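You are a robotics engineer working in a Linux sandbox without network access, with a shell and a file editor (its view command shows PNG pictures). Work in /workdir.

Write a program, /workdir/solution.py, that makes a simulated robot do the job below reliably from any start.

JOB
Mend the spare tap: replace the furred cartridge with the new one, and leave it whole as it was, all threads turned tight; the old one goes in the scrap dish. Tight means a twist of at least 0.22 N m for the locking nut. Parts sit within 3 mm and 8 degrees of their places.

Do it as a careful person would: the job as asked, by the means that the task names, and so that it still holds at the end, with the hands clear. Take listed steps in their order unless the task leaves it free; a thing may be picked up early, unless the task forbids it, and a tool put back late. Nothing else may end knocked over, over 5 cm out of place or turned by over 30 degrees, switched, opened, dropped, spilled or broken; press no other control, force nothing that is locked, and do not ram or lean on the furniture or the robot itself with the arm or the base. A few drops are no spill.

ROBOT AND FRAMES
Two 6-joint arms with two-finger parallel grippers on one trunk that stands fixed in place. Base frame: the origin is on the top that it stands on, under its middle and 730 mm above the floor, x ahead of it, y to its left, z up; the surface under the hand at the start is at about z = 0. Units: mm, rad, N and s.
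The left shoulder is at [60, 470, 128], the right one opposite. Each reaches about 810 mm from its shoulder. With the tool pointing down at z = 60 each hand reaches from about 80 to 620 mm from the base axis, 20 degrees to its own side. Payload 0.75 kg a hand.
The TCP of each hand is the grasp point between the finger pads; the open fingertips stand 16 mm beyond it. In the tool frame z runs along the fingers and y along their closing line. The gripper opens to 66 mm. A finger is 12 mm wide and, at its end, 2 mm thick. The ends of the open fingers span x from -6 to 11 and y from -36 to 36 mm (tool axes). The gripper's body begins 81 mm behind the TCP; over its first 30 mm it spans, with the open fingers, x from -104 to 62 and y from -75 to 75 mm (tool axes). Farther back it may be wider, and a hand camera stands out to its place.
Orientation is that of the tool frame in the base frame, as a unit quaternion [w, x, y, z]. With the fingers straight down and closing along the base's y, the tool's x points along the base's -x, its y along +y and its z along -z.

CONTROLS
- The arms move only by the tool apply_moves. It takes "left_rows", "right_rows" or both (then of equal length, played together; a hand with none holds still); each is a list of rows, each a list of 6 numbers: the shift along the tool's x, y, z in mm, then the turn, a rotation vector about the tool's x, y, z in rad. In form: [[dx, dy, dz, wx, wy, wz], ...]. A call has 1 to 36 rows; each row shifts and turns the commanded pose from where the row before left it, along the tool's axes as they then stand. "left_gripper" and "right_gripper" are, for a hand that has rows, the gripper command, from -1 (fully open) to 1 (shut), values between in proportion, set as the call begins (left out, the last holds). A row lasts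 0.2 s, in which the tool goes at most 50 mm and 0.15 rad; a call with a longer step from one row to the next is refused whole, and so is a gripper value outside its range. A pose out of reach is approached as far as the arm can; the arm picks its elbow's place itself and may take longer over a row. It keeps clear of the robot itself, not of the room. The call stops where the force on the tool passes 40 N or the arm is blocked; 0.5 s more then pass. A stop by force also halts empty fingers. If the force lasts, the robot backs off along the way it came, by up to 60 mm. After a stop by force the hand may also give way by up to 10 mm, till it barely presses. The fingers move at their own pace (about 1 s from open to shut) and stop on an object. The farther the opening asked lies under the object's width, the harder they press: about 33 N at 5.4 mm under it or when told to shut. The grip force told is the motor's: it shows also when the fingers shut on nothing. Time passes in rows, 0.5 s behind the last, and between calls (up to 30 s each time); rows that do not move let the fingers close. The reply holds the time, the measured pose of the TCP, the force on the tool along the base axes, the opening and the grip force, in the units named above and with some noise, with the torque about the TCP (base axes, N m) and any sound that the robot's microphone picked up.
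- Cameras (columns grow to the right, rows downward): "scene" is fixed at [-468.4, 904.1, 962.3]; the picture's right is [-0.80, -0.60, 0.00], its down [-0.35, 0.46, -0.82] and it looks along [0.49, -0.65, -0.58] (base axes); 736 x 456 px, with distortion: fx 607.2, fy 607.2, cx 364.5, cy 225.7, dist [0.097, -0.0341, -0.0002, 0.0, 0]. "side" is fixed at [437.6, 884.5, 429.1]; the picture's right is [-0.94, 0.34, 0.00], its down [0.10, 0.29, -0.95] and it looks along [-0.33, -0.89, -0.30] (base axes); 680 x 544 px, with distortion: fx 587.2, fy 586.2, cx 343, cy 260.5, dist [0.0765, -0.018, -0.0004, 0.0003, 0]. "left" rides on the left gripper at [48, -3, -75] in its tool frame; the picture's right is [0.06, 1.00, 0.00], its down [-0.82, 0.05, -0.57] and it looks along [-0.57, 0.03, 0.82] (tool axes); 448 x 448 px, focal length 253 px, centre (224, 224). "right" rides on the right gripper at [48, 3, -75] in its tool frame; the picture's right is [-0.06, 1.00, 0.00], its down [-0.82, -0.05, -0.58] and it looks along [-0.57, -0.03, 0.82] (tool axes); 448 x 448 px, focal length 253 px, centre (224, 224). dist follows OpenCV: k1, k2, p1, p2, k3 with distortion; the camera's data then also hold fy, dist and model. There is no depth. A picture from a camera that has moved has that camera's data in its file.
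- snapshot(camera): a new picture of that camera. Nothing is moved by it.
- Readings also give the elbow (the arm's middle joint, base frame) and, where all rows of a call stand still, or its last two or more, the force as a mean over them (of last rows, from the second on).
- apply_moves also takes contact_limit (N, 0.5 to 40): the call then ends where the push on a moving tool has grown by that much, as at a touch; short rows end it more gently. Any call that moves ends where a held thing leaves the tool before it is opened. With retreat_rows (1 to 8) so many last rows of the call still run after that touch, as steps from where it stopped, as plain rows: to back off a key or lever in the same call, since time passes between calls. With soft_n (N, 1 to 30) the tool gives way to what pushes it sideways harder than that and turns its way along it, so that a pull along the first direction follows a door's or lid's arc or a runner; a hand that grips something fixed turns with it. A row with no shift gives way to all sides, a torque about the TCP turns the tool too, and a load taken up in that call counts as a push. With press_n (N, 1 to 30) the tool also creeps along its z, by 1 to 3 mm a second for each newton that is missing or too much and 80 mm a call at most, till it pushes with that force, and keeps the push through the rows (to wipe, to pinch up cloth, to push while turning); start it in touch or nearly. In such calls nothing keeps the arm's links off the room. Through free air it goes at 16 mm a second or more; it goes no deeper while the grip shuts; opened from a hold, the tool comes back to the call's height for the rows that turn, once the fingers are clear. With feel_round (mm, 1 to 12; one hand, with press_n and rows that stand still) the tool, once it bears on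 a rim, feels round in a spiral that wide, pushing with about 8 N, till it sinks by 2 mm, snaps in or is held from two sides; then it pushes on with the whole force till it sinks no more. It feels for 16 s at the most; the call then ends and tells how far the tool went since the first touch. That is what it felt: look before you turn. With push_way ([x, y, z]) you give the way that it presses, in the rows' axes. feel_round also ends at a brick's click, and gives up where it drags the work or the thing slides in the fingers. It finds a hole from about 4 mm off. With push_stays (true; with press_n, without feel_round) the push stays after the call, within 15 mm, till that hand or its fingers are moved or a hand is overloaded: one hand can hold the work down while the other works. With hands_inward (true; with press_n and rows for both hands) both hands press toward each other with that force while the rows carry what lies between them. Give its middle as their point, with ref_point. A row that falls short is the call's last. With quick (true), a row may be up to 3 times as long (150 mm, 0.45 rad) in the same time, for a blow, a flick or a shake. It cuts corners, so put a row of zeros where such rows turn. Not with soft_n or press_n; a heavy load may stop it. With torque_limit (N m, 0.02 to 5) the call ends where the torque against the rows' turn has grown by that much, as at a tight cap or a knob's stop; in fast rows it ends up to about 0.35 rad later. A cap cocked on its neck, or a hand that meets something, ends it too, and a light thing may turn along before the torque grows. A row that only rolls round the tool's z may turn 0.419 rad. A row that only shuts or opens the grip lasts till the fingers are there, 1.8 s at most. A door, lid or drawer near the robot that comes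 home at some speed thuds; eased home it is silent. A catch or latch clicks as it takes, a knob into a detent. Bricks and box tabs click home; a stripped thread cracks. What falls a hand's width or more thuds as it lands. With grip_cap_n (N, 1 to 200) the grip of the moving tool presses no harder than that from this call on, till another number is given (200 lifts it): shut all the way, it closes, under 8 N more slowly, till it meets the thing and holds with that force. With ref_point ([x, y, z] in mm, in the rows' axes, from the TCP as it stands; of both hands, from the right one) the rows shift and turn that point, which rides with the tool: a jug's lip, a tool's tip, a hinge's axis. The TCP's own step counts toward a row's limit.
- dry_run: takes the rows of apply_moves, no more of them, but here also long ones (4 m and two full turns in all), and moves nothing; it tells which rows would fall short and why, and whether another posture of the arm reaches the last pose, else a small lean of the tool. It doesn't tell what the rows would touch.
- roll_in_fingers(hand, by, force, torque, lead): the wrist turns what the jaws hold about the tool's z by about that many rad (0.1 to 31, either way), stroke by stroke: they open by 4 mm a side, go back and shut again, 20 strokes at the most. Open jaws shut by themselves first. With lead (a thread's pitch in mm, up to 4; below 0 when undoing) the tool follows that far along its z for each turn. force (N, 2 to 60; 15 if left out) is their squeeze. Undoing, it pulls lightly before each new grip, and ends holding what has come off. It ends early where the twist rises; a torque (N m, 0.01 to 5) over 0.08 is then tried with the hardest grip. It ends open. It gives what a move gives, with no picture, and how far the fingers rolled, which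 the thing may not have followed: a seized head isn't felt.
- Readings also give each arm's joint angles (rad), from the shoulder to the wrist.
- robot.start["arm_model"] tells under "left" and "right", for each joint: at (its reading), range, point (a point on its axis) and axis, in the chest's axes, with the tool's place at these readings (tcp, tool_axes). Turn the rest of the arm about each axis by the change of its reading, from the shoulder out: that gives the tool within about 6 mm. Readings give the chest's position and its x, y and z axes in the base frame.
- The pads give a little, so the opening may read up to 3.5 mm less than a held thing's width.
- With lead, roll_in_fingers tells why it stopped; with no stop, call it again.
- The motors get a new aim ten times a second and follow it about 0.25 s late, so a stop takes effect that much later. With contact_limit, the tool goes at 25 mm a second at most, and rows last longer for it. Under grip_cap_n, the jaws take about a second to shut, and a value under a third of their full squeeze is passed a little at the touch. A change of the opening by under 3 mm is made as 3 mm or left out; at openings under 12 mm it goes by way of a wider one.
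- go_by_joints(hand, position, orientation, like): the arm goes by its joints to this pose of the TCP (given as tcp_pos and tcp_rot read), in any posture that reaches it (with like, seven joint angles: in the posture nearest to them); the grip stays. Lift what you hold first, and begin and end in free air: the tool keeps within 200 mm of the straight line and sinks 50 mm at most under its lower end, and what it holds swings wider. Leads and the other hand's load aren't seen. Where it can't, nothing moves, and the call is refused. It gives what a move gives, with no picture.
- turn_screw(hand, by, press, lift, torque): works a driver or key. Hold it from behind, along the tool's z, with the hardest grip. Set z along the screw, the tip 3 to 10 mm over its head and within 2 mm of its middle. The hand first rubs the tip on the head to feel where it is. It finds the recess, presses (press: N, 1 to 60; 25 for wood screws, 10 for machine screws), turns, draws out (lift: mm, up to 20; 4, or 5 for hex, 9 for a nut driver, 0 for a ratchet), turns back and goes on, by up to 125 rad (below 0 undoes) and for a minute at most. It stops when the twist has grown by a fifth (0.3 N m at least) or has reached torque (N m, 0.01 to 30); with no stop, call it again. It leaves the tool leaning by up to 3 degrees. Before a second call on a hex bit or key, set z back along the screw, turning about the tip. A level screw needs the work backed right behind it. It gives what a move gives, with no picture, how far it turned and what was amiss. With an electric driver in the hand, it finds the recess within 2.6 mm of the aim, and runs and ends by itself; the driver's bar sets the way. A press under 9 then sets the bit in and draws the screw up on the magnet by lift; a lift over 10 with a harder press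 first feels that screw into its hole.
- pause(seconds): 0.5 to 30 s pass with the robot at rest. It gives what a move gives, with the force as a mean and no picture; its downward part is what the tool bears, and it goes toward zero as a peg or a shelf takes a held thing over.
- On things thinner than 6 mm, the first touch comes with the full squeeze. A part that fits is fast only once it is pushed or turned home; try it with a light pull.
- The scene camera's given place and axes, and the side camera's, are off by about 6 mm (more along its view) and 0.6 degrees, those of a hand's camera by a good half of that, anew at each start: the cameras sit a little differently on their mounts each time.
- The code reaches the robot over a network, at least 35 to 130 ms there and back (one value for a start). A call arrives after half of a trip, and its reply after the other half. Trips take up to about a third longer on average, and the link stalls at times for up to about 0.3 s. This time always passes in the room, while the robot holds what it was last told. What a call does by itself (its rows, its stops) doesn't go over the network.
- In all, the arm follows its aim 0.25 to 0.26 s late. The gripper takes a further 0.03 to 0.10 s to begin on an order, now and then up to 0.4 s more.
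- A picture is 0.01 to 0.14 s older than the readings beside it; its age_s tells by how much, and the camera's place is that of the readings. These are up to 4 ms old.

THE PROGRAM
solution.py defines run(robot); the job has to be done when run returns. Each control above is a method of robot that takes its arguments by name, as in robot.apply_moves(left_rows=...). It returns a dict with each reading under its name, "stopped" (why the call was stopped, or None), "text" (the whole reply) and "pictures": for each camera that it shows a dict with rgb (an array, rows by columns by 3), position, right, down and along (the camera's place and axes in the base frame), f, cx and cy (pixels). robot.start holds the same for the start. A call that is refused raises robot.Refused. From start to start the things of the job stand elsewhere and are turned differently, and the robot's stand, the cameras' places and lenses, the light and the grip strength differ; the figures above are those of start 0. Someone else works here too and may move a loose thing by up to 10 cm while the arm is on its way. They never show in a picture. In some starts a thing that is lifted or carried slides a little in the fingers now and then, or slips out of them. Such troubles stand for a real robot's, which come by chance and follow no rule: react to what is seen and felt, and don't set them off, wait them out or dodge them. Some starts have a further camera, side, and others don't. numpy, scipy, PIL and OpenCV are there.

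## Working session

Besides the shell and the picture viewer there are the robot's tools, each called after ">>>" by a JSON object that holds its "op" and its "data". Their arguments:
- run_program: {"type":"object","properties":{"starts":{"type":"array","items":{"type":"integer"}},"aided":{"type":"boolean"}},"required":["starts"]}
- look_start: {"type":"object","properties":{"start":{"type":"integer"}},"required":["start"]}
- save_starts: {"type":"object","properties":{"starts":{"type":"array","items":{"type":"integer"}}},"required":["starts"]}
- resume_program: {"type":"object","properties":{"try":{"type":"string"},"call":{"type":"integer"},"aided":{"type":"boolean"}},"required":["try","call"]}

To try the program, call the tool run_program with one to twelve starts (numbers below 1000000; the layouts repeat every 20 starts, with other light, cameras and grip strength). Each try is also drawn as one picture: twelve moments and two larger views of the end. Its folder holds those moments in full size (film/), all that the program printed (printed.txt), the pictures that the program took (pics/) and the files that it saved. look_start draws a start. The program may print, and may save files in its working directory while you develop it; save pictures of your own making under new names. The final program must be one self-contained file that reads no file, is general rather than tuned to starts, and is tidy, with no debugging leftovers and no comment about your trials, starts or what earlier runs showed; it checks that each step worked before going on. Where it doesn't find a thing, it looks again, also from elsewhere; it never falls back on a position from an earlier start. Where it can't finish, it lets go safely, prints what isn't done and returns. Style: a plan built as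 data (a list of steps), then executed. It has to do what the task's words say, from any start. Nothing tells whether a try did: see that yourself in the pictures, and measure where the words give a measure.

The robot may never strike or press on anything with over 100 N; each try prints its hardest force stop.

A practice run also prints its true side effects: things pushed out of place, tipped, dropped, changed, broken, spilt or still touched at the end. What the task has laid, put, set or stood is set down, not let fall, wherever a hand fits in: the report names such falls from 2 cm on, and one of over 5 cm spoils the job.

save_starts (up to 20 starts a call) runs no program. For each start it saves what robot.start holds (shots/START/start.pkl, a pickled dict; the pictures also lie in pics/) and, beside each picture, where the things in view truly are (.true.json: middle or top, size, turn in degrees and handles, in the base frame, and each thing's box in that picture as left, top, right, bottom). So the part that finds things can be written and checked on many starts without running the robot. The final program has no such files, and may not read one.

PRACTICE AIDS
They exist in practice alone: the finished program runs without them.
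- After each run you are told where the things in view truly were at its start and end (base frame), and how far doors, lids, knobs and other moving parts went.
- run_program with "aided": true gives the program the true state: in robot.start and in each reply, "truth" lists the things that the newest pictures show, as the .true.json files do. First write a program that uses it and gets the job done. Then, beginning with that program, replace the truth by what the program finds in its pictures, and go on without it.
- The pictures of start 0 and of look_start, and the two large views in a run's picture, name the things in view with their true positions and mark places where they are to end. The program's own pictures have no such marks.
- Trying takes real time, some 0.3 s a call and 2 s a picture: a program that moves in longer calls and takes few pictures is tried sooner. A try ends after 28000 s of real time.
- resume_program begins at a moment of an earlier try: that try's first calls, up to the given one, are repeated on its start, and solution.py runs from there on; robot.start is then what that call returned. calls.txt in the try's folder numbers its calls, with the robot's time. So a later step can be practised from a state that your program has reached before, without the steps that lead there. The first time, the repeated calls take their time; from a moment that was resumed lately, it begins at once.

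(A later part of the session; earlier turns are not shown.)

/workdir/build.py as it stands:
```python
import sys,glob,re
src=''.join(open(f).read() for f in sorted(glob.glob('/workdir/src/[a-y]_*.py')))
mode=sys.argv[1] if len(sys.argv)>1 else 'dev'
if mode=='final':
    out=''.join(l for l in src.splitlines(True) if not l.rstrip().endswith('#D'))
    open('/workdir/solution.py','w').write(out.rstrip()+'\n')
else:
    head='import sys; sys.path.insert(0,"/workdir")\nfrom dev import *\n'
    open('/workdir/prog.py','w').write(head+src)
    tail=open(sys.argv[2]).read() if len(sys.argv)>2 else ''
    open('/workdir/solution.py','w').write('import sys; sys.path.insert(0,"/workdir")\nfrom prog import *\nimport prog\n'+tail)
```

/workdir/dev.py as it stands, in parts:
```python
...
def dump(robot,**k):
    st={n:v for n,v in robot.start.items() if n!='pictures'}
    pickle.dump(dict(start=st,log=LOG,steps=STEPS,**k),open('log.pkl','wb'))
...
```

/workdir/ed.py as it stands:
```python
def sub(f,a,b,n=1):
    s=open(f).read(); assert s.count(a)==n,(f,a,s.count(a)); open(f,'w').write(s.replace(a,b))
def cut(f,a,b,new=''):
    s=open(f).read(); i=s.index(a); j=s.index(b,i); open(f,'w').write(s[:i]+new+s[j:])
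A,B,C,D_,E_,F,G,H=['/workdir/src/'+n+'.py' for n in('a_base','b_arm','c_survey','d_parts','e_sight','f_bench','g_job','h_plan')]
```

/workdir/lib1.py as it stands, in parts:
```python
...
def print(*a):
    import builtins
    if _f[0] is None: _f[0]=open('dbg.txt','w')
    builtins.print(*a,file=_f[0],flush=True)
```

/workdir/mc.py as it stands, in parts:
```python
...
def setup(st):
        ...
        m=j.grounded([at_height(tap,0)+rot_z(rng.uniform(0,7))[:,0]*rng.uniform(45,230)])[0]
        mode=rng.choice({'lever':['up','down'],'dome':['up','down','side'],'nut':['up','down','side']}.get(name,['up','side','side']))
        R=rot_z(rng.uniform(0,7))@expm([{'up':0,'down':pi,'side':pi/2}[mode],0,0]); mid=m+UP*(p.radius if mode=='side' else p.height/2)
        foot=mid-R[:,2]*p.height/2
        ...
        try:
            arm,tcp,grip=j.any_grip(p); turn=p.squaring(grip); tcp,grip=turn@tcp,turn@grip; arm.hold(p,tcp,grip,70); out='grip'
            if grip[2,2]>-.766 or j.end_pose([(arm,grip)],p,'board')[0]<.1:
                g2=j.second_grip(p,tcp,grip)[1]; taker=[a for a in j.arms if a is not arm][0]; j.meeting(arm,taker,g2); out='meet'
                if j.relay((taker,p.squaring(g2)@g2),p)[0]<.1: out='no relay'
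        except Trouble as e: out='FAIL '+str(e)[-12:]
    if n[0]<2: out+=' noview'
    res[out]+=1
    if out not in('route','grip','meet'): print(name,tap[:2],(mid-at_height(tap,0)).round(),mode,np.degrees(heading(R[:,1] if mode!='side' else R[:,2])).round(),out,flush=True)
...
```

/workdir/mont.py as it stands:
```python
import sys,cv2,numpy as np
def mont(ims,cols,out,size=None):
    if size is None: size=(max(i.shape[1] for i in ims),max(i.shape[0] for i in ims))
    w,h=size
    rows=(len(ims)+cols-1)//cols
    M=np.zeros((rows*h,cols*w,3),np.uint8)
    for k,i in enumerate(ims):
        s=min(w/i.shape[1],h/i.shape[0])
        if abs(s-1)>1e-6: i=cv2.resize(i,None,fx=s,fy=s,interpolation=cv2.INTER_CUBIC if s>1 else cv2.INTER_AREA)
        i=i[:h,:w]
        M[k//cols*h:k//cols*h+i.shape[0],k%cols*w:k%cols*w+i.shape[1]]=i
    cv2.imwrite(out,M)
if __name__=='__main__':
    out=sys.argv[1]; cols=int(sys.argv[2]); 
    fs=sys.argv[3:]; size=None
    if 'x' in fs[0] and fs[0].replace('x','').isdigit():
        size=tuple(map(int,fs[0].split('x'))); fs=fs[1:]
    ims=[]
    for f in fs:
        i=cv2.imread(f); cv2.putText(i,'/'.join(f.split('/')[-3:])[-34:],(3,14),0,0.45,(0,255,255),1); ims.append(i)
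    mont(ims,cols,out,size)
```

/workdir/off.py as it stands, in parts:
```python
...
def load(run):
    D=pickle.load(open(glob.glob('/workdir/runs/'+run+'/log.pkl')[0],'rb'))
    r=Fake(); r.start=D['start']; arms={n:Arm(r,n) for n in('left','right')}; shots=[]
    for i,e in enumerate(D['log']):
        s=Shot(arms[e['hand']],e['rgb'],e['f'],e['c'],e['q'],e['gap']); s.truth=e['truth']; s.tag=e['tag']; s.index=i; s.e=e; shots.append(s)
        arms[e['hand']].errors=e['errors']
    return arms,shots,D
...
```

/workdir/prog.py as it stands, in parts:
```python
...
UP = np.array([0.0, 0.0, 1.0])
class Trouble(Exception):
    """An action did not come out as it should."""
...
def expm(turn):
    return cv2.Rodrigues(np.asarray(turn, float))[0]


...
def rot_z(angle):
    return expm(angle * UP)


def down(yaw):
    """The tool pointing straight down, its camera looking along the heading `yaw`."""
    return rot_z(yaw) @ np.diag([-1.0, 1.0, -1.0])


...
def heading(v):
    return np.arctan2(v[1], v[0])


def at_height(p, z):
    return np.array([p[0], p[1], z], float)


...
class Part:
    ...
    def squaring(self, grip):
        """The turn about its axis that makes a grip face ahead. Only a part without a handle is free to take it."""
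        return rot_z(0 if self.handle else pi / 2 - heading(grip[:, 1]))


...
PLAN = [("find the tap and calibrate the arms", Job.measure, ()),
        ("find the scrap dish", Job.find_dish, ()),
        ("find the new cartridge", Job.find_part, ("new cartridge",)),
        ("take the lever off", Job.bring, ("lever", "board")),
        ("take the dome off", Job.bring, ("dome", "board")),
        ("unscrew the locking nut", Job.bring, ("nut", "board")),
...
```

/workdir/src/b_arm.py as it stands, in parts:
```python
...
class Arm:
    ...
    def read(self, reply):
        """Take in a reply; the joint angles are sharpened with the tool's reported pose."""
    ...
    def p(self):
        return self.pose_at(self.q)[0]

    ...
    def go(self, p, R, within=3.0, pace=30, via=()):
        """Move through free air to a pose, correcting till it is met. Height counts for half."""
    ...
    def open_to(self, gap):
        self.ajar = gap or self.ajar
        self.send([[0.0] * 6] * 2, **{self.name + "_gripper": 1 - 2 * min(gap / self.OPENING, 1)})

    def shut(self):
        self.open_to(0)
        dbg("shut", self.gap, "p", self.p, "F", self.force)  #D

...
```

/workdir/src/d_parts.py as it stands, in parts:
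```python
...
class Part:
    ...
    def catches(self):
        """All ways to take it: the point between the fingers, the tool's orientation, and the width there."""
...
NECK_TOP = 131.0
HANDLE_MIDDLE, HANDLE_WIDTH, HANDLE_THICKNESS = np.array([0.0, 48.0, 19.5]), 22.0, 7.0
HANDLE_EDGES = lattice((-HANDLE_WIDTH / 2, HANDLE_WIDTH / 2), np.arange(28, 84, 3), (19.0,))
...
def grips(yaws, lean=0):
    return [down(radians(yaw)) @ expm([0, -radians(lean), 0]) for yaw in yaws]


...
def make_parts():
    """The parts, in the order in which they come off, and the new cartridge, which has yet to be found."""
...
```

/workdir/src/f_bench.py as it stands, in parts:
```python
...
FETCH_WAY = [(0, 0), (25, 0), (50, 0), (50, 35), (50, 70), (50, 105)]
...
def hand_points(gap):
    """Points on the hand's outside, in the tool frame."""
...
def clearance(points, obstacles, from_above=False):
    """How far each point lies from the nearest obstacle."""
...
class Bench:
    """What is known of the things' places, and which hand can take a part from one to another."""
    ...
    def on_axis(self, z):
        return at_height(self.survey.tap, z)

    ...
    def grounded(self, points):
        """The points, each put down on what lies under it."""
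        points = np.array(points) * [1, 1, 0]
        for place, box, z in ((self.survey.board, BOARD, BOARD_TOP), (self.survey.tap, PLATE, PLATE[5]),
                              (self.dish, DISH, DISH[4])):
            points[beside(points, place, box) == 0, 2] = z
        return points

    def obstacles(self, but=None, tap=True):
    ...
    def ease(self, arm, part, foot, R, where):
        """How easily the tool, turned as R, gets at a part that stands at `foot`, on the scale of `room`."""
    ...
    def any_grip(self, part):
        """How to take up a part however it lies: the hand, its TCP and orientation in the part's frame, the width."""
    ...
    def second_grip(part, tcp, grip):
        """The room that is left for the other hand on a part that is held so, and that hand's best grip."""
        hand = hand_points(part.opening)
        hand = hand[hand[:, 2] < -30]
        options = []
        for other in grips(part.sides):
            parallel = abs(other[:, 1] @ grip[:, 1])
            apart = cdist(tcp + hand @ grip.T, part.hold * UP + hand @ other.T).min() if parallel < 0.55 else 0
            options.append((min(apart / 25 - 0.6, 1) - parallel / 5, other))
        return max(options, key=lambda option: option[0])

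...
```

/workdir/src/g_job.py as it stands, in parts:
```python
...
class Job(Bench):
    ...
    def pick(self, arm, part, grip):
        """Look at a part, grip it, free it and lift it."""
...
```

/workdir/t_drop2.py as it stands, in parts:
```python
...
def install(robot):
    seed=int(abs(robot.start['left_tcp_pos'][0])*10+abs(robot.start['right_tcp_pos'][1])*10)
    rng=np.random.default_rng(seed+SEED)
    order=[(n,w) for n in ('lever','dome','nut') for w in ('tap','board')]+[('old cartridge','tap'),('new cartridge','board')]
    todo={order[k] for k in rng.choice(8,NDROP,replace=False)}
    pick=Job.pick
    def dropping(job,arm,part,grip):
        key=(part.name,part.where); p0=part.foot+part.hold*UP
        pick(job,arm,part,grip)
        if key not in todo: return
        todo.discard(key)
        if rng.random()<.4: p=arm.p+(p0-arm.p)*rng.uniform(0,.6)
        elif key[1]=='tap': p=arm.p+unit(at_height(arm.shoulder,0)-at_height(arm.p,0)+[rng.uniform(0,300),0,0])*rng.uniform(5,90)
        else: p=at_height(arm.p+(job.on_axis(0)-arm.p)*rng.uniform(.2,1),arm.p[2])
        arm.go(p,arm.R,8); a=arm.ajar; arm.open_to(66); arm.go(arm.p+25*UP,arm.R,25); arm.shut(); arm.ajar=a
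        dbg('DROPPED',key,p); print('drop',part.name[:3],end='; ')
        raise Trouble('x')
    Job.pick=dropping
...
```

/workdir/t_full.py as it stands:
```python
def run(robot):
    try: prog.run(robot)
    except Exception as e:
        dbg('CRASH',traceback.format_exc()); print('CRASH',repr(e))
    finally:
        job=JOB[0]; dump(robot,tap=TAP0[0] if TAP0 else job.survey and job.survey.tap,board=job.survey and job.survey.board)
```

```bash
cd /workdir && python3 build.py dev t_full.py && python3 - <<'E'
from ed import *
sub('mc.py',"'lever':['up','down']","'lever':['up','down','edge','edge']")
sub('mc.py',"""R=rot_z(rng.uniform(0,7))@expm([{'up':0,'down':pi,'side':pi/2}[mode],0,0]); mid=m+UP*(p.radius if mode=='side' else p.height/2)""",
"""R=rot_z(rng.uniform(0,7))@(expm([{'up':0,'down':pi,'side':pi/2}[mode],0,0]) if mode!='edge' else expm([-.11,0,0])@expm([0,rng.choice([-1,1])*pi/2,0])); mid=m+UP*(p.radius if mode in('side','edge') else p.height/2)""")
sub('mc.py',"arm,tcp,grip=j.any_grip(p); turn=p.squaring(grip); tcp,grip=turn@tcp,turn@grip;","arm,tcp,grip,w=j.any_grip(p);")
sub('mc.py',"p.squaring(g2)@g2","g2")
sub('mc.py',"    res[out]+=1","    res[mode,out]+=1")
E
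(timeout 560 python3 mc.py lever 50 > /tmp/a.txt &  timeout 560 python3 mc.py dome 30 > /tmp/b.txt; wait); cat /tmp/a.txt /tmp/b.txt
```

```text
lever [145.  45.] [189.  51.  21.] edge 91.0 FAIL out of reach
lever [195.  45.] [-206.  101.   21.] edge 123.0 FAIL out of reach noview
lever [145.  45.] [-193.   82.   12.] down 160.0 FAIL out of reach noview
lever [145.  45.] [55. -8. 49.] edge -135.0 FAIL out of reach
lever [245.  45.] [-192.   -2.   21.] edge 111.0 FAIL out of reach
lever [145.  45.] [-222.   29.   12.] down 135.0 FAIL out of reach noview
lever [245.  45.] [-106. -172.   21.] edge 148.0 FAIL out of reach
lever [145.  45.] [53.  5. 49.] edge -103.0 FAIL out of reach
lever [145.  45.] [112.   8.  36.] edge 122.0 FAIL out of reach
lever [145.  45.] [139. -95.  36.] edge 114.0 FAIL out of reach
lever [145.  45.] [ 102. -177.   36.] edge 147.0 FAIL out of reach
lever [145.  45.] [-107. -108.   21.] edge 168.0 FAIL out of reach
lever [145.  45.] [-106. -196.   21.] edge 119.0 FAIL out of reach
lever [195.  45.] [159. -32.  36.] edge 156.0 FAIL out of reach
lever [195.  45.] [-108.  140.   21.] edge -85.0 FAIL out of reach
lever [145.  45.] [-52. -40.  40.] down 73.0 FAIL out of reach
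lever [245.  45.] [-223.   39.   21.] edge 121.0 FAIL out of reach noview
lever [195.  45.] [93. 72. 36.] edge 120.0 FAIL out of reach
lever [195.  45.] [-31. -42.  49.] edge 15.0 FAIL out of reach
lever [145.  45.] [-59.  49.  49.] edge -113.0 FAIL out of reach
lever [245.  45.] [-154.   10.   21.] edge 21.0 FAIL out of reach
lever [145.  45.] [-51.  58.  49.] edge -124.0 FAIL out of reach
Counter({(np.str_('edge'), 'FAIL out of reach'): 17, (np.str_('edge'), 'meet'): 9, (np.str_('up'), 'route'): 8, (np.str_('down'), 'meet'): 7, (np.str_('up'), 'grip'): 4, (np.str_('edge'), 'FAIL out of reach noview'): 2, (np.str_('down'), 'FAIL out of reach noview'): 2, (np.str_('down'), 'FAIL out of reach'): 1})
dome [145.  45.] [-172. -134.   21.] down -123.0 FAIL out of reach noview
dome [145.  45.] [-193.   82.   21.] up -20.0 FAIL out of reach noview
dome [245.  45.] [55. -8. 54.] side -30.0 FAIL out of reach
dome [145.  45.] [ 46. 109.  40.] side -85.0 FAIL out of reach
dome [245.  45.] [-49.  63.  54.] side 180.0 FAIL out of reach
dome [145.  45.] [-192.   76.   21.] up 96.0 FAIL out of reach noview
dome [145.  45.] [-204.   38.   26.] side -166.0 FAIL out of reach noview
Counter({(np.str_('down'), 'meet'): 11, (np.str_('side'), 'meet'): 6, (np.str_('up'), 'route'): 4, (np.str_('side'), 'FAIL out of reach'): 3, (np.str_('up'), 'FAIL out of reach noview'): 2, (np.str_('up'), 'grip'): 2, (np.str_('down'), 'FAIL out of reach noview'): 1, (np.str_('side'), 'FAIL out of reach noview'): 1})
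```

```bash
cd /workdir && python3 - <<'E'
from off import *
p=make_parts()['lever']
for pt,grip,w in p.catches():
    if w==7 and abs(grip[0,2])>.9:
        tcp=pt-9*grip[:,2]; r,o=Bench.second_grip(p,tcp,grip); print(grip[:,2].round(2)*10,grip[:,0].round(2)*10,round(r,2),o[:,0]*10)
E
```

```text
[9.7 2.6 0. ] [ 2.6 -9.7 -0. ] -0.2 [ 5.  -8.7  0. ]
[ 9.7 -2.6  0. ] [ 2.6  9.7 -0. ] 0.07 [-0. 10.  0.]
[-9.7  2.6 -0. ] [2.6 9.7 0. ] -0.33 [-5.  -8.7  0. ]
[-9.7 -2.6 -0. ] [ 2.6 -9.7  0. ] 0.01 [-0. 10.  0.]
[-10.   0.  -0.] [-0. 10.  0.] -0.01 [ -0. -10.   0.]
[-10.   0.  -0.] [ -0. -10.   0.] -0.14 [ -0. -10.   0.]
[-9.7 -2.6 -0. ] [-2.6  9.7  0. ] 0.07 [-0. 10.  0.]
[-9.7  2.6 -0. ] [-2.6 -9.7  0. ] -0.2 [-5.  -8.7  0. ]
[ 9.7 -2.6  0. ] [-2.6 -9.7 -0. ] 0.01 [-0. 10.  0.]
[9.7 2.6 0. ] [-2.6  9.7 -0. ] -0.33 [ 5.  -8.7  0. ]
[10. -0.  0.] [ -0. -10.  -0.] -0.14 [ -0. -10.   0.]
[10.  0.  0.] [-0. 10. -0.] -0.01 [ -0. -10.   0.]
```

```bash
cd /workdir && python3 - <<'E'
from ed import *
sub(F,'''        for other in grips(part.sides):
''','''        for other in grips(part.sides) + (grips((-90, 90), 20) + grips((-90, 90), -20) if part.handle else []):
''')
sub(D_,'[0.0, 48.0, 19.5]','[0.0, 56.0, 19.5]')
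E
python3 build.py dev t_full.py; python3 - <<'E'
from off import *
p=make_parts()['lever']
for pt,grip,w in p.catches():
    if w==7 and grip[0,2]>.8:
        tcp=pt-9*grip[:,2]; r,o=Bench.second_grip(p,tcp,grip); print(grip[:,2].round(2)*10,grip[:,0].round(2)*10,round(r,2),o[:,0]*10,o[:,2]*10)
E
timeout 500 python3 mc.py lever 50 | grep -v noview$
```

```text
[9.7 2.6 0. ] [ 2.6 -9.7 -0. ] -0.28 [-0.  -9.4 -3.4] [ 0.   3.4 -9.4]
[ 9.7 -2.6  0. ] [ 2.6  9.7 -0. ] 0.74 [-0.  -9.4 -3.4] [ 0.   3.4 -9.4]
[8.7 5.  0. ] [ 5.  -8.7 -0. ] -0.21 [ -0. -10.   0.] [  0.   0. -10.]
[ 8.7 -5.   0. ] [ 5.   8.7 -0. ] 1.0 [-0.  -9.4 -3.4] [ 0.   3.4 -9.4]
[ 8.7 -5.   0. ] [-5.  -8.7 -0. ] 1.0 [-0.  -9.4 -3.4] [ 0.   3.4 -9.4]
[8.7 5.  0. ] [-5.   8.7 -0. ] -0.06 [ 5.  -8.7  0. ] [  0.   0. -10.]
[ 9.7 -2.6  0. ] [-2.6 -9.7 -0. ] 0.77 [-0.   9.4  3.4] [-0.   3.4 -9.4]
[9.7 2.6 0. ] [-2.6  9.7 -0. ] -0.24 [-0.  -9.4  3.4] [-0.  -3.4 -9.4]
[10. -0.  0.] [ -0. -10.  -0.] 0.12 [-0.   9.4  3.4] [-0.   3.4 -9.4]
[10.  0.  0.] [-0. 10. -0.] 0.11 [-0.  -9.4 -3.4] [ 0.   3.4 -9.4]
lever [145.  45.] [189.  51.  21.] edge 91.0 FAIL out of reach
lever [145.  45.] [55. -8. 49.] edge -135.0 FAIL out of reach
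lever [245.  45.] [-192.   -2.   21.] edge 111.0 FAIL out of reach
lever [145.  45.] [53.  5. 49.] edge -103.0 FAIL out of reach
lever [145.  45.] [112.   8.  36.] edge 122.0 FAIL out of reach
lever [145.  45.] [139. -95.  36.] edge 114.0 FAIL out of reach
lever [145.  45.] [ 102. -177.   36.] edge 147.0 FAIL out of reach
lever [145.  45.] [-107. -108.   21.] edge 168.0 FAIL out of reach
lever [145.  45.] [-106. -196.   21.] edge 119.0 FAIL out of reach
lever [195.  45.] [159. -32.  36.] edge 156.0 FAIL out of reach
lever [145.  45.] [-52. -40.  40.] down 73.0 FAIL out of reach
lever [195.  45.] [93. 72. 36.] edge 120.0 FAIL out of reach
lever [195.  45.] [-31. -42.  49.] edge 15.0 FAIL out of reach
lever [145.  45.] [-59.  49.  49.] edge -113.0 FAIL out of reach
lever [245.  45.] [-154.   10.   21.] edge 21.0 FAIL out of reach
lever [145.  45.] [-51.  58.  49.] edge -124.0 FAIL out of reach
Counter({(np.str_('edge'), 'FAIL out of reach'): 15, (np.str_('edge'), 'meet'): 11, (np.str_('up'), 'route'): 8, (np.str_('down'), 'meet'): 7, (np.str_('up'), 'grip'): 4, (np.str_('edge'), 'FAIL out of reach noview'): 2, (np.str_('down'), 'FAIL out of reach noview'): 2, (np.str_('down'), 'FAIL out of reach'): 1})
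```

```bash
cd /workdir && cat > /workdir/an35.py <<'E'
import sys; sys.argv=['x','lever','0']
exec(open('mc.py').read().split('for i in range')[0])
j,tap=setup(0); p=j.parts['lever']
for pos,hd in (((139,-95),114),((102,-177),147)):
  for sg in (1,):
    p.R=rot_z(radians(hd-90))@expm([-.11,0,0])@expm([0,sg*pi/2,0]); mid=at_height(tap[:2]+pos,36); p.foot=mid-p.R[:,2]*12; ob=j.obstacles(p)
    for point,grip,width in p.catches():
        R,tcp=p.R@grip,point-9*grip[:,2]
        if R[2,2]>-.64 or abs(R[2,1])>.45 or width!=7: continue
        q=p.foot+p.R@tcp; way=q+np.array([-b*R[:,2]+u*UP for b,u in FETCH_WAY]); pts=(way[:,None]+hand_points(width+12)@R.T).reshape(-1,3)
        print(pos,R[:,2]*10,'cl %.0f gr %.0f sec %.2f'%(clearance(pts,ob).min(),(pts-j.grounded(pts))[:,2].min(),j.second_grip(p,tcp,grip)[0]),[(round(a.ease(q,R),1),round(a.ease(way[2],R),1)) for a in j.arms])
E
python3 an35.py | sed 's/np.float64//g'
```

```text
(139, -95) [-0.6  1.4 -9.9] cl -6 gr 6 sec -0.28 [(-1.0, -1.0), (1.0, 1.0)]
(139, -95) [ 1.5 -3.3 -9.3] cl -6 gr 4 sec 0.74 [((0.9), 1.0), (1.0, (0.1))]
(139, -95) [-1.6  3.7 -9.2] cl 8 gr 4 sec -0.21 [(-1.0, -1.0), (1.0, 1.0)]
(139, -95) [ 2.4 -5.4 -8.1] cl -9 gr 3 sec 1.00 [((-0.1), (0.0)), (-1.0, -1.0)]
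(139, -95) [-2.5  5.7 -7.8] cl 18 gr 3 sec -0.23 [(-1.0, -1.0), (1.0, 1.0)]
(139, -95) [-2.5  5.7 -7.8] cl 15 gr 5 sec -0.23 [(-1.0, -1.0), (1.0, 1.0)]
(139, -95) [ 2.4 -5.4 -8.1] cl -12 gr 5 sec 1.00 [(-1.0, -1.0), (-1.0, -1.0)]
(139, -95) [-1.6  3.7 -9.2] cl 18 gr 6 sec -0.06 [((0.1), -1.0), (1.0, 1.0)]
(139, -95) [ 1.5 -3.3 -9.3] cl -12 gr 6 sec 0.77 [(-1.0, -1.0), (1.0, (0.0))]
(139, -95) [-0.6  1.4 -9.9] cl 18 gr 7 sec -0.24 [(1.0, 1.0), (1.0, 1.0)]
(139, -95) [ 0.4 -1.  -9.9] cl -6 gr 7 sec 0.12 [(-1.0, -1.0), (1.0, 1.0)]
(139, -95) [ 0.4 -1.  -9.9] cl -4 gr 7 sec 0.11 [(1.0, 1.0), (1.0, 1.0)]
(102, -177) [-1.3  0.8 -9.9] cl -10 gr 6 sec -0.28 [(-1.0, -1.0), (1.0, 1.0)]
(102, -177) [ 3.  -2.  -9.3] cl -10 gr 4 sec 0.74 [(1.0, 1.0), (1.0, 1.0)]
(102, -177) [-3.4  2.2 -9.2] cl -10 gr 4 sec -0.21 [(-1.0, -1.0), (1.0, 1.0)]
(102, -177) [ 5.  -3.2 -8.1] cl -15 gr 3 sec 1.00 [(1.0, 1.0), (1.0, 1.0)]
(102, -177) [-5.2  3.4 -7.8] cl -10 gr 3 sec -0.23 [(-1.0, -1.0), (1.0, 1.0)]
(102, -177) [-5.2  3.4 -7.8] cl -9 gr 5 sec -0.23 [(-1.0, -1.0), (1.0, 1.0)]
(102, -177) [ 5.  -3.2 -8.1] cl -16 gr 5 sec 1.00 [(1.0, 1.0), (1.0, 1.0)]
(102, -177) [-3.4  2.2 -9.2] cl -9 gr 6 sec -0.06 [(-1.0, -1.0), (1.0, 1.0)]
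(102, -177) [ 3.  -2.  -9.3] cl -16 gr 6 sec 0.77 [(1.0, 1.0), (1.0, 1.0)]
(102, -177) [-1.3  0.8 -9.9] cl -10 gr 7 sec -0.24 [(-1.0, -1.0), (1.0, 1.0)]
(102, -177) [ 0.9 -0.6 -9.9] cl -14 gr 7 sec 0.12 [(1.0, (0.9)), (1.0, 1.0)]
(102, -177) [ 0.9 -0.6 -9.9] cl -10 gr 7 sec 0.11 [(1.0, (0.9)), (1.0, 1.0)]
```

```bash
cd /workdir && cat > t_drop3.py <<'E'
# dev only: tips the lever out of the hand over the board, to exercise the handle grips; ends after the lever is back on
def run(robot):
    rng=np.random.default_rng(int(abs(robot.start['left_tcp_pos'][0])*10))
    left=[2]; pick=Job.pick
    def dropping(job,arm,part,grip):
        pick(job,arm,part,grip)
        if not left[0]: return
        left[0]-=1
        p=job.on_axis(230)+([rng.uniform(20,90),rng.uniform(170,230),0] if job.survey.tap[1]>0 else [rng.uniform(80,110),-rng.uniform(60,130),0])
        R=expm([0,radians(rng.uniform(50,62))*(1 if job.survey.tap[0]>200 else -1)*-1,0])@arm.R
        if arm.ease(at_height(p,110),R)<=0: R=expm([0,radians(55)*(1 if job.survey.tap[0]>200 else -1),0])@arm.R
        arm.go(p,arm.R,8); arm.go(at_height(p,110),R,8); a=arm.ajar; arm.open_to(66); arm.go(arm.p-70*arm.R[:,2],arm.R,25); arm.go(p,down(heading(-arm.R[:,0])),25); arm.shut(); arm.ajar=a
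        dbg('DROPPED',p); print('drop',end='; ')
        raise Trouble('x')
    Job.pick=dropping
    prog.PLAN[:]=PLAN[:4]+PLAN[-2:]
    try: prog.run(robot)
    except Exception as e:
        dbg('CRASH',traceback.format_exc()); print('CRASH',repr(e))
    finally:
        job=JOB[0]; dump(robot,tap=TAP0[0] if TAP0 else job.survey and job.survey.tap,board=job.survey and job.survey.board,dish=job.dish)
E
python3 build.py dev t_drop3.py
```

```text
(no output)
```

>>> {"op": "run_program", "data": {"starts": [40,45,41,59], "aided": true}}

```text
start 40: the program ran to its end; ended at 483 s after 205 calls; force stops 0; side effects: none; picture: runs/033_start40/film.png
truly, at the start (base frame, mm): new cartridge middle [201.0, -84.0, 46.0], turned -9.0 degrees; dome cover middle [145.0, 45.0, 140.0], turned -90.0 degrees; tap lever middle [145.0, 79.0, 173.0], turned -90.0 degrees; scrap dish top [110.0, -175.0, 19.0], turned -8.0 degrees; tap body middle [145.0, 71.0, 73.0], turned -90.0 degrees; tap board middle [195.0, 55.0, 8.0], turned -90.0 degrees; spare tap leaflet middle [462.0, 232.0, 133.0], turned -92.0 degrees; scrap dish middle [110.0, -175.0, 26.0], turned -8.0 degrees
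truly, at the end (base frame, mm): new cartridge middle [201.0, -84.0, 46.0], turned -9.0 degrees; dome cover middle [145.0, 45.0, 140.0], turned -90.0 degrees; tap lever middle [147.0, 78.0, 173.0], turned -94.0 degrees; scrap dish top [110.0, -175.0, 19.0], turned -8.0 degrees; spare tap leaflet middle [462.0, 232.0, 133.0], turned -92.0 degrees; scrap dish middle [110.0, -175.0, 26.0], turned -8.0 degrees
drop; Trying to take the lever off: x.
drop; Trying to press the lever on: x.
Trying to press the lever on: the lever is not where it was.
The tap is mended.

start 45: the program ran to its end; ended at 541 s after 232 calls; force stops 0; side effects: none; picture: runs/033_start45/film.png
truly, at the start (base frame, mm): new cartridge middle [236.0, -99.0, 46.0], turned 166.0 degrees; dome cover middle [195.0, 45.0, 140.0], turned -90.0 degrees; tap lever middle [195.0, 79.0, 173.0], turned -90.0 degrees; scrap dish top [195.0, -175.0, 19.0], turned -90.0 degrees; tap body middle [195.0, 71.0, 73.0], turned -90.0 degrees; scrap dish middle [195.0, -175.0, 26.0], turned -90.0 degrees; tap board middle [245.0, 55.0, 8.0], turned -90.0 degrees; spare tap leaflet middle [519.0, 245.0, 133.0], turned -91.0 degrees
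truly, at the end (base frame, mm): new cartridge middle [236.0, -99.0, 46.0], turned 166.0 degrees; dome cover middle [195.0, 45.0, 140.0], turned -90.0 degrees; tap lever middle [195.0, 79.0, 173.0], turned -91.0 degrees; scrap dish top [195.0, -175.0, 19.0], turned -90.0 degrees; spare tap leaflet middle [519.0, 245.0, 133.0], turned -91.0 degrees; scrap dish middle [195.0, -175.0, 26.0], turned -90.0 degrees; tap body middle [195.0, 71.0, 73.0], turned -90.0 degrees; tap board middle [245.0, 55.0, 8.0], turned -90.0 degrees
drop; Trying to take the lever off: x.
Trying to press the lever on: the lever is not where it was.
drop; Trying to press the lever on: x.
The tap is mended.

start 41: the program ran to its end; ended at 435 s after 189 calls; force stops 0; side effects: none; picture: runs/033_start41/film.png
truly, at the start (base frame, mm): new cartridge middle [318.0, -114.0, 46.0], turned 57.0 degrees; dome cover middle [245.0, 45.0, 140.0], turned -90.0 degrees; tap lever middle [245.0, 79.0, 173.0], turned -90.0 degrees; scrap dish top [189.0, -161.0, 19.0], turned -99.0 degrees; tap body middle [245.0, 71.0, 73.0], turned -90.0 degrees; scrap dish middle [189.0, -161.0, 26.0], turned -99.0 degrees; tap board middle [295.0, 55.0, 8.0], turned -90.0 degrees; spare tap leaflet middle [551.0, 275.0, 133.0], turned -85.0 degrees
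truly, at the end (base frame, mm): new cartridge middle [318.0, -114.0, 46.0], turned 57.0 degrees; dome cover middle [245.0, 45.0, 140.0], turned -90.0 degrees; tap lever middle [246.0, 79.0, 173.0], turned -91.0 degrees; scrap dish top [189.0, -161.0, 19.0], turned -99.0 degrees; spare tap leaflet middle [551.0, 275.0, 133.0], turned -85.0 degrees; scrap dish middle [189.0, -161.0, 26.0], turned -99.0 degrees; tap body middle [245.0, 71.0, 73.0], turned -90.0 degrees; tap board middle [295.0, 55.0, 8.0], turned -90.0 degrees
drop; Trying to take the lever off: x.
drop; Trying to press the lever on: x.
The tap is mended.

start 59: the program ran to its end; ended at 438 s after 195 calls; force stops 0; side effects: none; picture: runs/033_start59/film.png
truly, at the start (base frame, mm): new cartridge middle [158.0, -158.0, 46.0], turned 0.0 degrees; dome cover middle [195.0, -55.0, 140.0], turned -90.0 degrees; tap lever middle [195.0, -21.0, 173.0], turned -90.0 degrees; scrap dish top [195.0, -275.0, 19.0], turned -90.0 degrees; scrap dish middle [195.0, -275.0, 26.0], turned -90.0 degrees; spare tap leaflet middle [510.0, 174.0, 133.0], turned -94.0 degrees
truly, at the end (base frame, mm): new cartridge middle [158.0, -158.0, 46.0], turned 0.0 degrees; dome cover middle [195.0, -55.0, 140.0], turned -90.0 degrees; tap lever middle [195.0, -21.0, 173.0], turned -90.0 degrees; scrap dish top [195.0, -275.0, 19.0], turned -90.0 degrees; scrap dish middle [195.0, -275.0, 26.0], turned -90.0 degrees; spare tap leaflet middle [510.0, 174.0, 133.0], turned -94.0 degrees; tap body middle [195.0, -29.0, 73.0], turned -90.0 degrees
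Trying to take the lever off: a pose is out of reach.
Trying to press the lever on: a pose is out of reach.
Trying to press the lever on: the lever is not where it was.
The tap is mended.
```

```bash
cd /workdir && for s in 40 45 41 59; do echo "## $s"; grep -E "DROPPED|FOUND lever|RETRIEVE|offered|TROUBLE|sits" runs/033_start$s/dbg.txt | sed "s/{'name.*'yaw'/yaw/" | cut -c1-170; done
```

```text
## 40
DROPPED [169.4 242.  230. ]
TROUBLE x [('bring', 1284), ('dropping', 17)] 64
FOUND lever board [105.8 234.   15. ] [ 0.  0. 10.] yaw: -132.0, 'tilt': 0, 'foot_top_z': [15.0, 39.0]}
RETRIEVE lever left tool z [-1.8 -1.9 -9.7] lean on part 15.0 42.0
DROPPED [220.  217.1 230. ]
TROUBLE x [('bring', 1284), ('dropping', 17)] 112
FOUND lever board [193.4 222.5  15. ] [ 0.  0. 10.] yaw: -99.0, 'tilt': 0, 'foot_top_z': [15.0, 39.0]}
TROUBLE the lever is not where it was [('bring', 1284), ('dropping', 9), ('pick', 1542), ('sight_part', 1515)] 151
FOUND lever board [256.  236.5  15. ] [ 0.  0. 10.] yaw: -93.0, 'tilt': 0, 'foot_top_z': [15.0, 39.0]}
sits (array([ 0.7, -0.3, -0.5]), np.float64(-3.4))
## 45
DROPPED [256.5 245.6 230. ]
TROUBLE x [('bring', 1284), ('dropping', 17)] 59
FOUND lever askew [150.1 278.3  39.2] [ -0.1   0.3 -10. ] yaw: -121.0, 'tilt': 180, 'foot_top_z': [15.0, 39.0]}
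RETRIEVE lever left tool z [ -0.1   0.3 -10. ] lean on part 180.0 42.0
POSE 27 offered lever | lever 1.00 [267.5  12.7 335.6] err [ 2.3 13.4 26.6] yaw -0.1 tilt 90.3/90
offered [-0.1 -3.6 -1.7] [ 0.  -0.  -0.6]
TROUBLE the lever is not where it was [('bring', 1284), ('dropping', 9), ('pick', 1542), ('sight_part', 1515)] 123
FOUND lever board [298. -47.  15.] [ 0.  0. 10.] yaw: 90.0, 'tilt': 0, 'foot_top_z': [15.0, 39.0]}
DROPPED [283.7 232.8 230. ]
TROUBLE x [('bring', 1284), ('dropping', 17)] 163
FOUND lever board [273.3 232.9  15. ] [ 0.  0. 10.] yaw: 85.0, 'tilt': 0, 'foot_top_z': [15.0, 39.0]}
RETRIEVE lever left tool z [  0.   0. -10.] lean on part 0.0 42.0
sits (array([-0.2, -0.4, -0.8]), np.float64(-0.6))
## 41
DROPPED [301.9 219.6 230. ]
TROUBLE x [('bring', 1284), ('dropping', 17)] 59
FOUND lever askew [284.5 210.   39. ] [  0.1   0.2 -10. ] yaw: -98.0, 'tilt': 180, 'foot_top_z': [15.0, 39.0]}
RETRIEVE lever left tool z [-1.5 -1.9 -9.7] lean on part 165.0 42.0
POSE 29 offered lever | lever 1.00 [267.   13.9 339. ] err [ 2.  13.4 25. ] yaw 6.9 tilt 83.1/84
offered [ 2.1 -3.8 -2.4] [0.  0.  0.8]
DROPPED [291.8 218.4 230. ]
TROUBLE x [('bring', 1284), ('dropping', 17)] 131
FOUND lever board [338.8 209.9  15. ] [ 0.  0. 10.] yaw: -55.0, 'tilt': 0, 'foot_top_z': [15.0, 39.0]}
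sits (array([-0.6, -0.3, -0.9]), np.float64(-1.0))
## 59
TROUBLE a pose is out of reach [('bring', 1284), ('dropping', 15), ('go', 379), ('step', 356), ('path', 338)] 56
FOUND lever board [ 236.3 -180.1   15. ] [ 0.  0. 10.] yaw: -158.0, 'tilt': 0, 'foot_top_z': [15.0, 39.0]}
RETRIEVE lever right tool z [  0.   0. -10.] lean on part 0.0 22.0
TROUBLE a pose is out of reach [('bring', 1284), ('dropping', 15), ('go', 379), ('step', 356), ('path', 338)] 105
FOUND lever board [ 229.5 -123.1   28. ] [ 0.  0. 10.] yaw: -99.0, 'tilt': 0, 'foot_top_z': [29.0, 53.0]}
RETRIEVE lever right tool z [-1.7  4.7 -8.7] lean on part 30.0 42.0
TROUBLE the lever is not where it was [('bring', 1280), ('retrieve', 1635), ('set_down', 1600), ('sight_part', 1515)] 143
FOUND lever board [ 326.8 -119.8   15. ] [ 0.  0. 10.] yaw: -86.0, 'tilt': 0, 'foot_top_z': [15.0, 39.0]}
sits (array([ 0.6, -0.3, -0.4]), np.float64(0.2))
```

```bash
cd /workdir && sed -i 's/at_height(p,110)/at_height(p,72)/g; s/rng.uniform(50,62)/rng.uniform(48,66)/; s/left=\[2\]/left=[3]/' t_drop3.py && python3 build.py dev t_drop3.py
```

```text
(no output)
```

>>> {"op": "run_program", "data": {"starts": [42,47,43], "aided": true}}

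```text
start 42: the program ran to its end; ended at 500 s after 215 calls; force stops 0; side effects: none; picture: runs/034_start42/film.png
truly, at the start (base frame, mm): new cartridge middle [121.0, -97.0, 46.0], turned 93.0 degrees; dome cover middle [145.0, 45.0, 140.0], turned -90.0 degrees; tap lever middle [145.0, 79.0, 173.0], turned -90.0 degrees; scrap dish top [145.0, -175.0, 19.0], turned -90.0 degrees; tap body middle [145.0, 71.0, 73.0], turned -90.0 degrees; scrap dish middle [145.0, -175.0, 26.0], turned -90.0 degrees; tap board middle [195.0, 55.0, 8.0], turned -90.0 degrees; spare tap leaflet middle [439.0, 322.0, 133.0], turned -89.0 degrees
truly, at the end (base frame, mm): new cartridge middle [121.0, -97.0, 46.0], turned 93.0 degrees; dome cover middle [145.0, 45.0, 140.0], turned -90.0 degrees; tap lever middle [145.0, 79.0, 173.0], turned -90.0 degrees; scrap dish top [145.0, -175.0, 19.0], turned -90.0 degrees; spare tap leaflet middle [448.0, 320.0, 133.0], turned -87.0 degrees; scrap dish middle [145.0, -175.0, 26.0], turned -90.0 degrees
drop; Trying to take the lever off: x.
drop; Trying to press the lever on: x.
drop; Trying to press the lever on: x.
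The tap is mended.

start 47: the program ran to its end; ended at 440 s after 195 calls; force stops 0; side effects: none; picture: runs/034_start47/film.png
truly, at the start (base frame, mm): new cartridge middle [140.0, -74.0, 46.0], turned 160.0 degrees; dome cover middle [195.0, 45.0, 140.0], turned -90.0 degrees; tap lever middle [195.0, 79.0, 173.0], turned -90.0 degrees; scrap dish top [195.0, -175.0, 19.0], turned -90.0 degrees; tap body middle [195.0, 71.0, 73.0], turned -90.0 degrees; scrap dish middle [195.0, -175.0, 26.0], turned -90.0 degrees; tap board middle [245.0, 55.0, 8.0], turned -90.0 degrees; spare tap leaflet middle [524.0, 318.0, 133.0], turned -88.0 degrees
truly, at the end (base frame, mm): new cartridge middle [140.0, -74.0, 46.0], turned 160.0 degrees; dome cover middle [195.0, 45.0, 140.0], turned -90.0 degrees; tap lever middle [195.0, 79.0, 173.0], turned -89.0 degrees; scrap dish top [195.0, -175.0, 19.0], turned -90.0 degrees; spare tap leaflet middle [524.0, 318.0, 133.0], turned -88.0 degrees; scrap dish middle [195.0, -175.0, 26.0], turned -90.0 degrees; tap body middle [195.0, 71.0, 73.0], turned -90.0 degrees
drop; Trying to take the lever off: x.
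drop; Trying to press the lever on: x.
drop; Trying to press the lever on: x.
The tap is mended.

start 43: the program ran to its end; ended at 520 s after 230 calls; force stops 0; side effects: none; picture: runs/034_start43/film.png
truly, at the start (base frame, mm): new cartridge middle [311.0, -83.0, 46.0], turned 63.0 degrees; dome cover middle [245.0, 45.0, 140.0], turned -90.0 degrees; tap lever middle [245.0, 79.0, 173.0], turned -90.0 degrees; scrap dish top [202.0, -163.0, 19.0], turned 88.0 degrees; tap body middle [245.0, 71.0, 73.0], turned -90.0 degrees; scrap dish middle [202.0, -163.0, 26.0], turned 88.0 degrees; tap board middle [295.0, 55.0, 8.0], turned -90.0 degrees; spare tap leaflet middle [533.0, 327.0, 133.0], turned -90.0 degrees
truly, at the end (base frame, mm): new cartridge middle [311.0, -83.0, 46.0], turned 63.0 degrees; dome cover middle [245.0, 45.0, 140.0], turned -90.0 degrees; tap lever middle [245.0, 79.0, 173.0], turned -90.0 degrees; scrap dish top [202.0, -163.0, 19.0], turned 88.0 degrees; spare tap leaflet middle [533.0, 327.0, 133.0], turned -90.0 degrees; scrap dish middle [202.0, -163.0, 26.0], turned 88.0 degrees; tap body middle [245.0, 71.0, 73.0], turned -90.0 degrees; tap board middle [295.0, 55.0, 8.0], turned -90.0 degrees
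drop; Trying to take the lever off: x.
drop; Trying to press the lever on: x.
Trying to press the lever on: stopped in row 5 (left hand): the held thing left the tool; the commanded pose is now the measured one.
drop; Trying to press the lever on: x.
The tap is mended.
```

```bash
cd /workdir && for s in 42 47 43; do echo "## $s"; grep -E "FOUND lever|RETRIEVE|^offered|TROUBLE [^x]|sits" runs/034_start$s/dbg.txt | sed "s/{'name.*'yaw'/yaw/" | cut -c1-150; done
```

```text
## 42
FOUND lever board [198.4 254.4  15. ] [ 0.  0. 10.] yaw: -112.0, 'tilt': 0, 'foot_top_z': [15.0, 39.0]}
FOUND lever board [160.4 230.7  15. ] [ 0.  0. 10.] yaw: -118.0, 'tilt': 0, 'foot_top_z': [15.0, 39.0]}
RETRIEVE lever left tool z [-1.2 -2.3 -9.7] lean on part 15.0 42.0
FOUND lever board [209.6 215.9  15. ] [ 0.  0. 10.] yaw: -91.0, 'tilt': 0, 'foot_top_z': [15.0, 39.0]}
RETRIEVE lever left tool z [-1.4 -2.2 -9.7] lean on part 15.0 42.0
sits (array([ 0.3, -0.3, -0.7]), np.float64(-0.1))
## 47
FOUND lever board [247.7 229.2  15. ] [ 0.  0. 10.] yaw: -84.0, 'tilt': 0, 'foot_top_z': [15.0, 39.0]}
RETRIEVE lever left tool z [-1.1 -2.3 -9.7] lean on part 15.0 42.0
FOUND lever board [198.4 258.6  15. ] [ 0.  0. 10.] yaw: -128.0, 'tilt': 0, 'foot_top_z': [15.0, 39.0]}
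FOUND lever board [248.9 250.2  15. ] [ 0.  0. 10.] yaw: -141.0, 'tilt': 0, 'foot_top_z': [15.0, 39.0]}
sits (array([-0.5,  0.7,  0.4]), np.float64(0.5))
## 43
FOUND lever board [310.7 242.9  15. ] [ 0.  0. 10.] yaw: -71.0, 'tilt': 0, 'foot_top_z': [15.0, 39.0]}
FOUND lever board [280.  246.6  15. ] [ 0.  0. 10.] yaw: -77.0, 'tilt': 0, 'foot_top_z': [15.0, 39.0]}
TROUBLE stopped in row 5 (left hand): the held thing left the tool; the commanded pose is now the measured one [('bring', 1284), ('dropping', 9), ('pi
FOUND lever board [262.9 228.3  15. ] [ 0.  0. 10.] yaw: -80.0, 'tilt': 0, 'foot_top_z': [15.0, 39.0]}
RETRIEVE lever left tool z [-0.9 -2.4 -9.7] lean on part 15.0 42.0
FOUND lever board [313.9 216.8  15. ] [ 0.  0. 10.] yaw: -67.0, 'tilt': 0, 'foot_top_z': [15.0, 39.0]}
sits (array([-1.1, -0.4, -0.4]), np.float64(0.4))
```

```bash
cd /workdir && python3 - <<'E'
import pickle
D=pickle.load(open('runs/034_start42/log.pkl','rb'))['log']; last=None
for i,e in enumerate(D):
    t=e['truth'].get('spare tap leaflet')
    if t and t['centre']!=last: last=t['centre']; print(i,e['tag'],round(e['time']),last)
E
grep -n "DROPPED" -B4 runs/034_start42/dbg.txt | grep " t " | cut -c1-130 | head -8
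sed -i 's/at_height(p,72)/at_height(p,88)/g; s/rng.uniform(48,66)/rng.uniform(66,80)/; s/radians(55)/radians(66)/; s/left=\[3\]/left=[4]/' t_drop3.py && python3 build.py dev t_drop3.py
```

```text
0 overview 12 [439.0, 322.0, 133.0]
21 wide 177 [448.0, 320.0, 133.0]
78-l t 158.1 lee 25 to [218.4 253.4  72. ] e [2.8 0.7 1.2] [-0.4 -0.6  0.5] F [-2.4  2.1 -2.2] gap 40.0
79-l t 161.6 lee 25 to [274.7 251.4 108.6] e [-0.5  1.2 -0.4] [ 0.3 -0.1  0. ] F [-3.   1.3 -0.8] gap 65.9
80-l t 165.0 lee 25 to [218.4 253.4 230. ] e [-0.7 -2.4 -0.4] [ 0.5  0.5 -0.6] F [ 1.3 -3.4  1.8] gap 65.9
112-l t 234.2 lee 25 to [177.9 238.8  72. ] e [-0.8  1.5 -3.4] [ 0.6 -0.1  0.2] F [-5.7  4.1 -1.4] gap 40.0
113-l t 237.7 lee 25 to [239.  237.5 111.6] e [-1.3  0.7  1.4] [ 0.1 -0.1  0.1] F [ 4.3 -2.9  0.8] gap 65.9
114-l t 241.1 lee 25 to [177.9 238.8 230. ] e [ 0.6 -1.6 -0.1] [ 0.4  0.1 -0.2] F [ 1.  -1.1 -0.3] gap 65.9
165-l t 352.7 lee 25 to [226.6 213.7  72. ] e [-1.2  2.7 -1.6] [ 0.2 -0.1  0.3] F [ 3.9 -3.9 -0.5] gap 40.0
166-l t 356.3 lee 25 to [281.2 210.2 118.7] e [ 1.9 -0.7  1. ] [-0.1 -0.6 -0.4] F [ 0.2 -0.2 -0.1] gap 65.9
```

>>> {"op": "run_program", "data": {"starts": [41,55], "aided": true}}

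```text
start 41: the program ran to its end; ended at 815 s after 334 calls; force stops 0; side effects: none; picture: runs/035_start41/film.png
truly, at the start (base frame, mm): new cartridge middle [318.0, -114.0, 46.0], turned 57.0 degrees; dome cover middle [245.0, 45.0, 140.0], turned -90.0 degrees; tap lever middle [245.0, 79.0, 173.0], turned -90.0 degrees; scrap dish top [189.0, -161.0, 19.0], turned -99.0 degrees; tap body middle [245.0, 71.0, 73.0], turned -90.0 degrees; scrap dish middle [189.0, -161.0, 26.0], turned -99.0 degrees; tap board middle [295.0, 55.0, 8.0], turned -90.0 degrees; spare tap leaflet middle [551.0, 275.0, 133.0], turned -85.0 degrees
truly, at the end (base frame, mm): new cartridge middle [318.0, -114.0, 46.0], turned 57.0 degrees; dome cover middle [245.0, 44.0, 140.0], turned -93.0 degrees; tap lever middle [245.0, 78.0, 173.0], turned -90.0 degrees; scrap dish top [189.0, -161.0, 19.0], turned -99.0 degrees; spare tap leaflet middle [551.0, 275.0, 133.0], turned -85.0 degrees; scrap dish middle [189.0, -161.0, 26.0], turned -99.0 degrees; tap body middle [245.0, 71.0, 73.0], turned -90.0 degrees; tap board middle [295.0, 55.0, 8.0], turned -90.0 degrees
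drop; Trying to take the lever off: x.
Trying to press the lever on: stopped in row 11 (left hand): the arm was blocked (hand on something outside); the commanded pose is now the measured one.
drop; Trying to press the lever on: x.
drop; Trying to press the lever on: x.
Trying to press the lever on: stopped in row 5 (left hand): the held thing left the tool; the commanded pose is now the measured one.
The tap is mended.

start 55: the program ran to its end; ended at 657 s after 278 calls; force stops 0; side effects: none; picture: runs/035_start55/film.png
truly, at the start (base frame, mm): new cartridge middle [315.0, -87.0, 46.0], turned -66.0 degrees; dome cover middle [245.0, 45.0, 140.0], turned -90.0 degrees; tap lever middle [245.0, 79.0, 173.0], turned -90.0 degrees; scrap dish top [245.0, -175.0, 19.0], turned -90.0 degrees; tap body middle [245.0, 71.0, 73.0], turned -90.0 degrees; scrap dish middle [245.0, -175.0, 26.0], turned -90.0 degrees; tap board middle [295.0, 55.0, 8.0], turned -90.0 degrees; spare tap leaflet middle [572.0, 299.0, 133.0], turned -91.0 degrees
truly, at the end (base frame, mm): new cartridge middle [315.0, -87.0, 46.0], turned -66.0 degrees; dome cover middle [245.0, 45.0, 140.0], turned -90.0 degrees; tap lever middle [244.0, 79.0, 173.0], turned -89.0 degrees; scrap dish top [245.0, -175.0, 19.0], turned -90.0 degrees; spare tap leaflet middle [572.0, 299.0, 133.0], turned -91.0 degrees; scrap dish middle [245.0, -175.0, 26.0], turned -90.0 degrees; tap body middle [245.0, 71.0, 73.0], turned -90.0 degrees; tap board middle [295.0, 55.0, 8.0], turned -90.0 degrees
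drop; Trying to take the lever off: x.
drop; Trying to press the lever on: x.
Trying to press the lever on: stopped in row 5 (left hand): the held thing left the tool; the commanded pose is now the measured one.
drop; Trying to press the lever on: x.
drop; Trying to press the lever on: x.
The tap is mended.
```

```bash
cd /workdir && for s in 41 55; do echo "## $s"; grep -E "FOUND lever|RETRIEVE|^offered|TROUBLE [^x]|sits" runs/035_start$s/dbg.txt | sed "s/{'name.*'yaw'/yaw/" | cut -c1-150; done
```

```text
## 41
FOUND lever board [327.3 217.1  15. ] [ 0.  0. 10.] yaw: -62.0, 'tilt': 0, 'foot_top_z': [15.0, 39.0]}
TROUBLE stopped in row 11 (left hand): the arm was blocked (hand on something outside); the commanded pose is now the measured one [('bring', 1284), (
FOUND lever board [211.6 288.7  15. ] [ 0.  0. 10.] yaw: -90.0, 'tilt': 0, 'foot_top_z': [15.0, 39.0]}
FOUND lever board [302.1 229.8  15. ] [ 0.  0. 10.] yaw: -45.0, 'tilt': 0, 'foot_top_z': [15.0, 39.0]}
RETRIEVE lever left tool z [-2.5  0.7 -9.7] lean on part 15.0 42.0
FOUND lever board [345.7 254.2  15. ] [ 0.  0. 10.] yaw: -65.0, 'tilt': 0, 'foot_top_z': [15.0, 39.0]}
TROUBLE stopped in row 5 (left hand): the held thing left the tool; the commanded pose is now the measured one [('bring', 1286), ('mount', 1679), ('ho
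FOUND lever board [56.  41.1  0. ] [ 0.  0. 10.] yaw: -152.0, 'tilt': 0, 'foot_top_z': [0.0, 24.0]}
RETRIEVE lever left tool z [-2.7 -4.2 -8.7] lean on part 30.0 42.0
sits (array([-1. ,  0.6, -0. ]), np.float64(-0.1))
## 55
FOUND lever board [363.7 254.7  15. ] [ 0.  0. 10.] yaw: -75.0, 'tilt': 0, 'foot_top_z': [15.0, 39.0]}
FOUND lever board [302.8 207.2  15. ] [ 0.  0. 10.] yaw: -49.0, 'tilt': 0, 'foot_top_z': [15.0, 39.0]}
RETRIEVE lever left tool z [-2.5  0.8 -9.7] lean on part 15.0 42.0
TROUBLE stopped in row 5 (left hand): the held thing left the tool; the commanded pose is now the measured one [('bring', 1284), ('dropping', 9), ('pi
FOUND lever board [276.4 287.7  15. ] [ 0.  0. 10.] yaw: -90.0, 'tilt': 0, 'foot_top_z': [15.0, 39.0]}
FOUND lever board [321.6 265.5  15. ] [ 0.  0. 10.] yaw: -60.0, 'tilt': 0, 'foot_top_z': [15.0, 39.0]}
FOUND lever board [301.  216.6  15. ] [ 0.  0. 10.] yaw: -48.0, 'tilt': 0, 'foot_top_z': [15.0, 39.0]}
RETRIEVE lever left tool z [-2.5  0.8 -9.7] lean on part 15.0 42.0
sits (array([ 0. , -0.8, -1.7]), np.float64(1.0))
```

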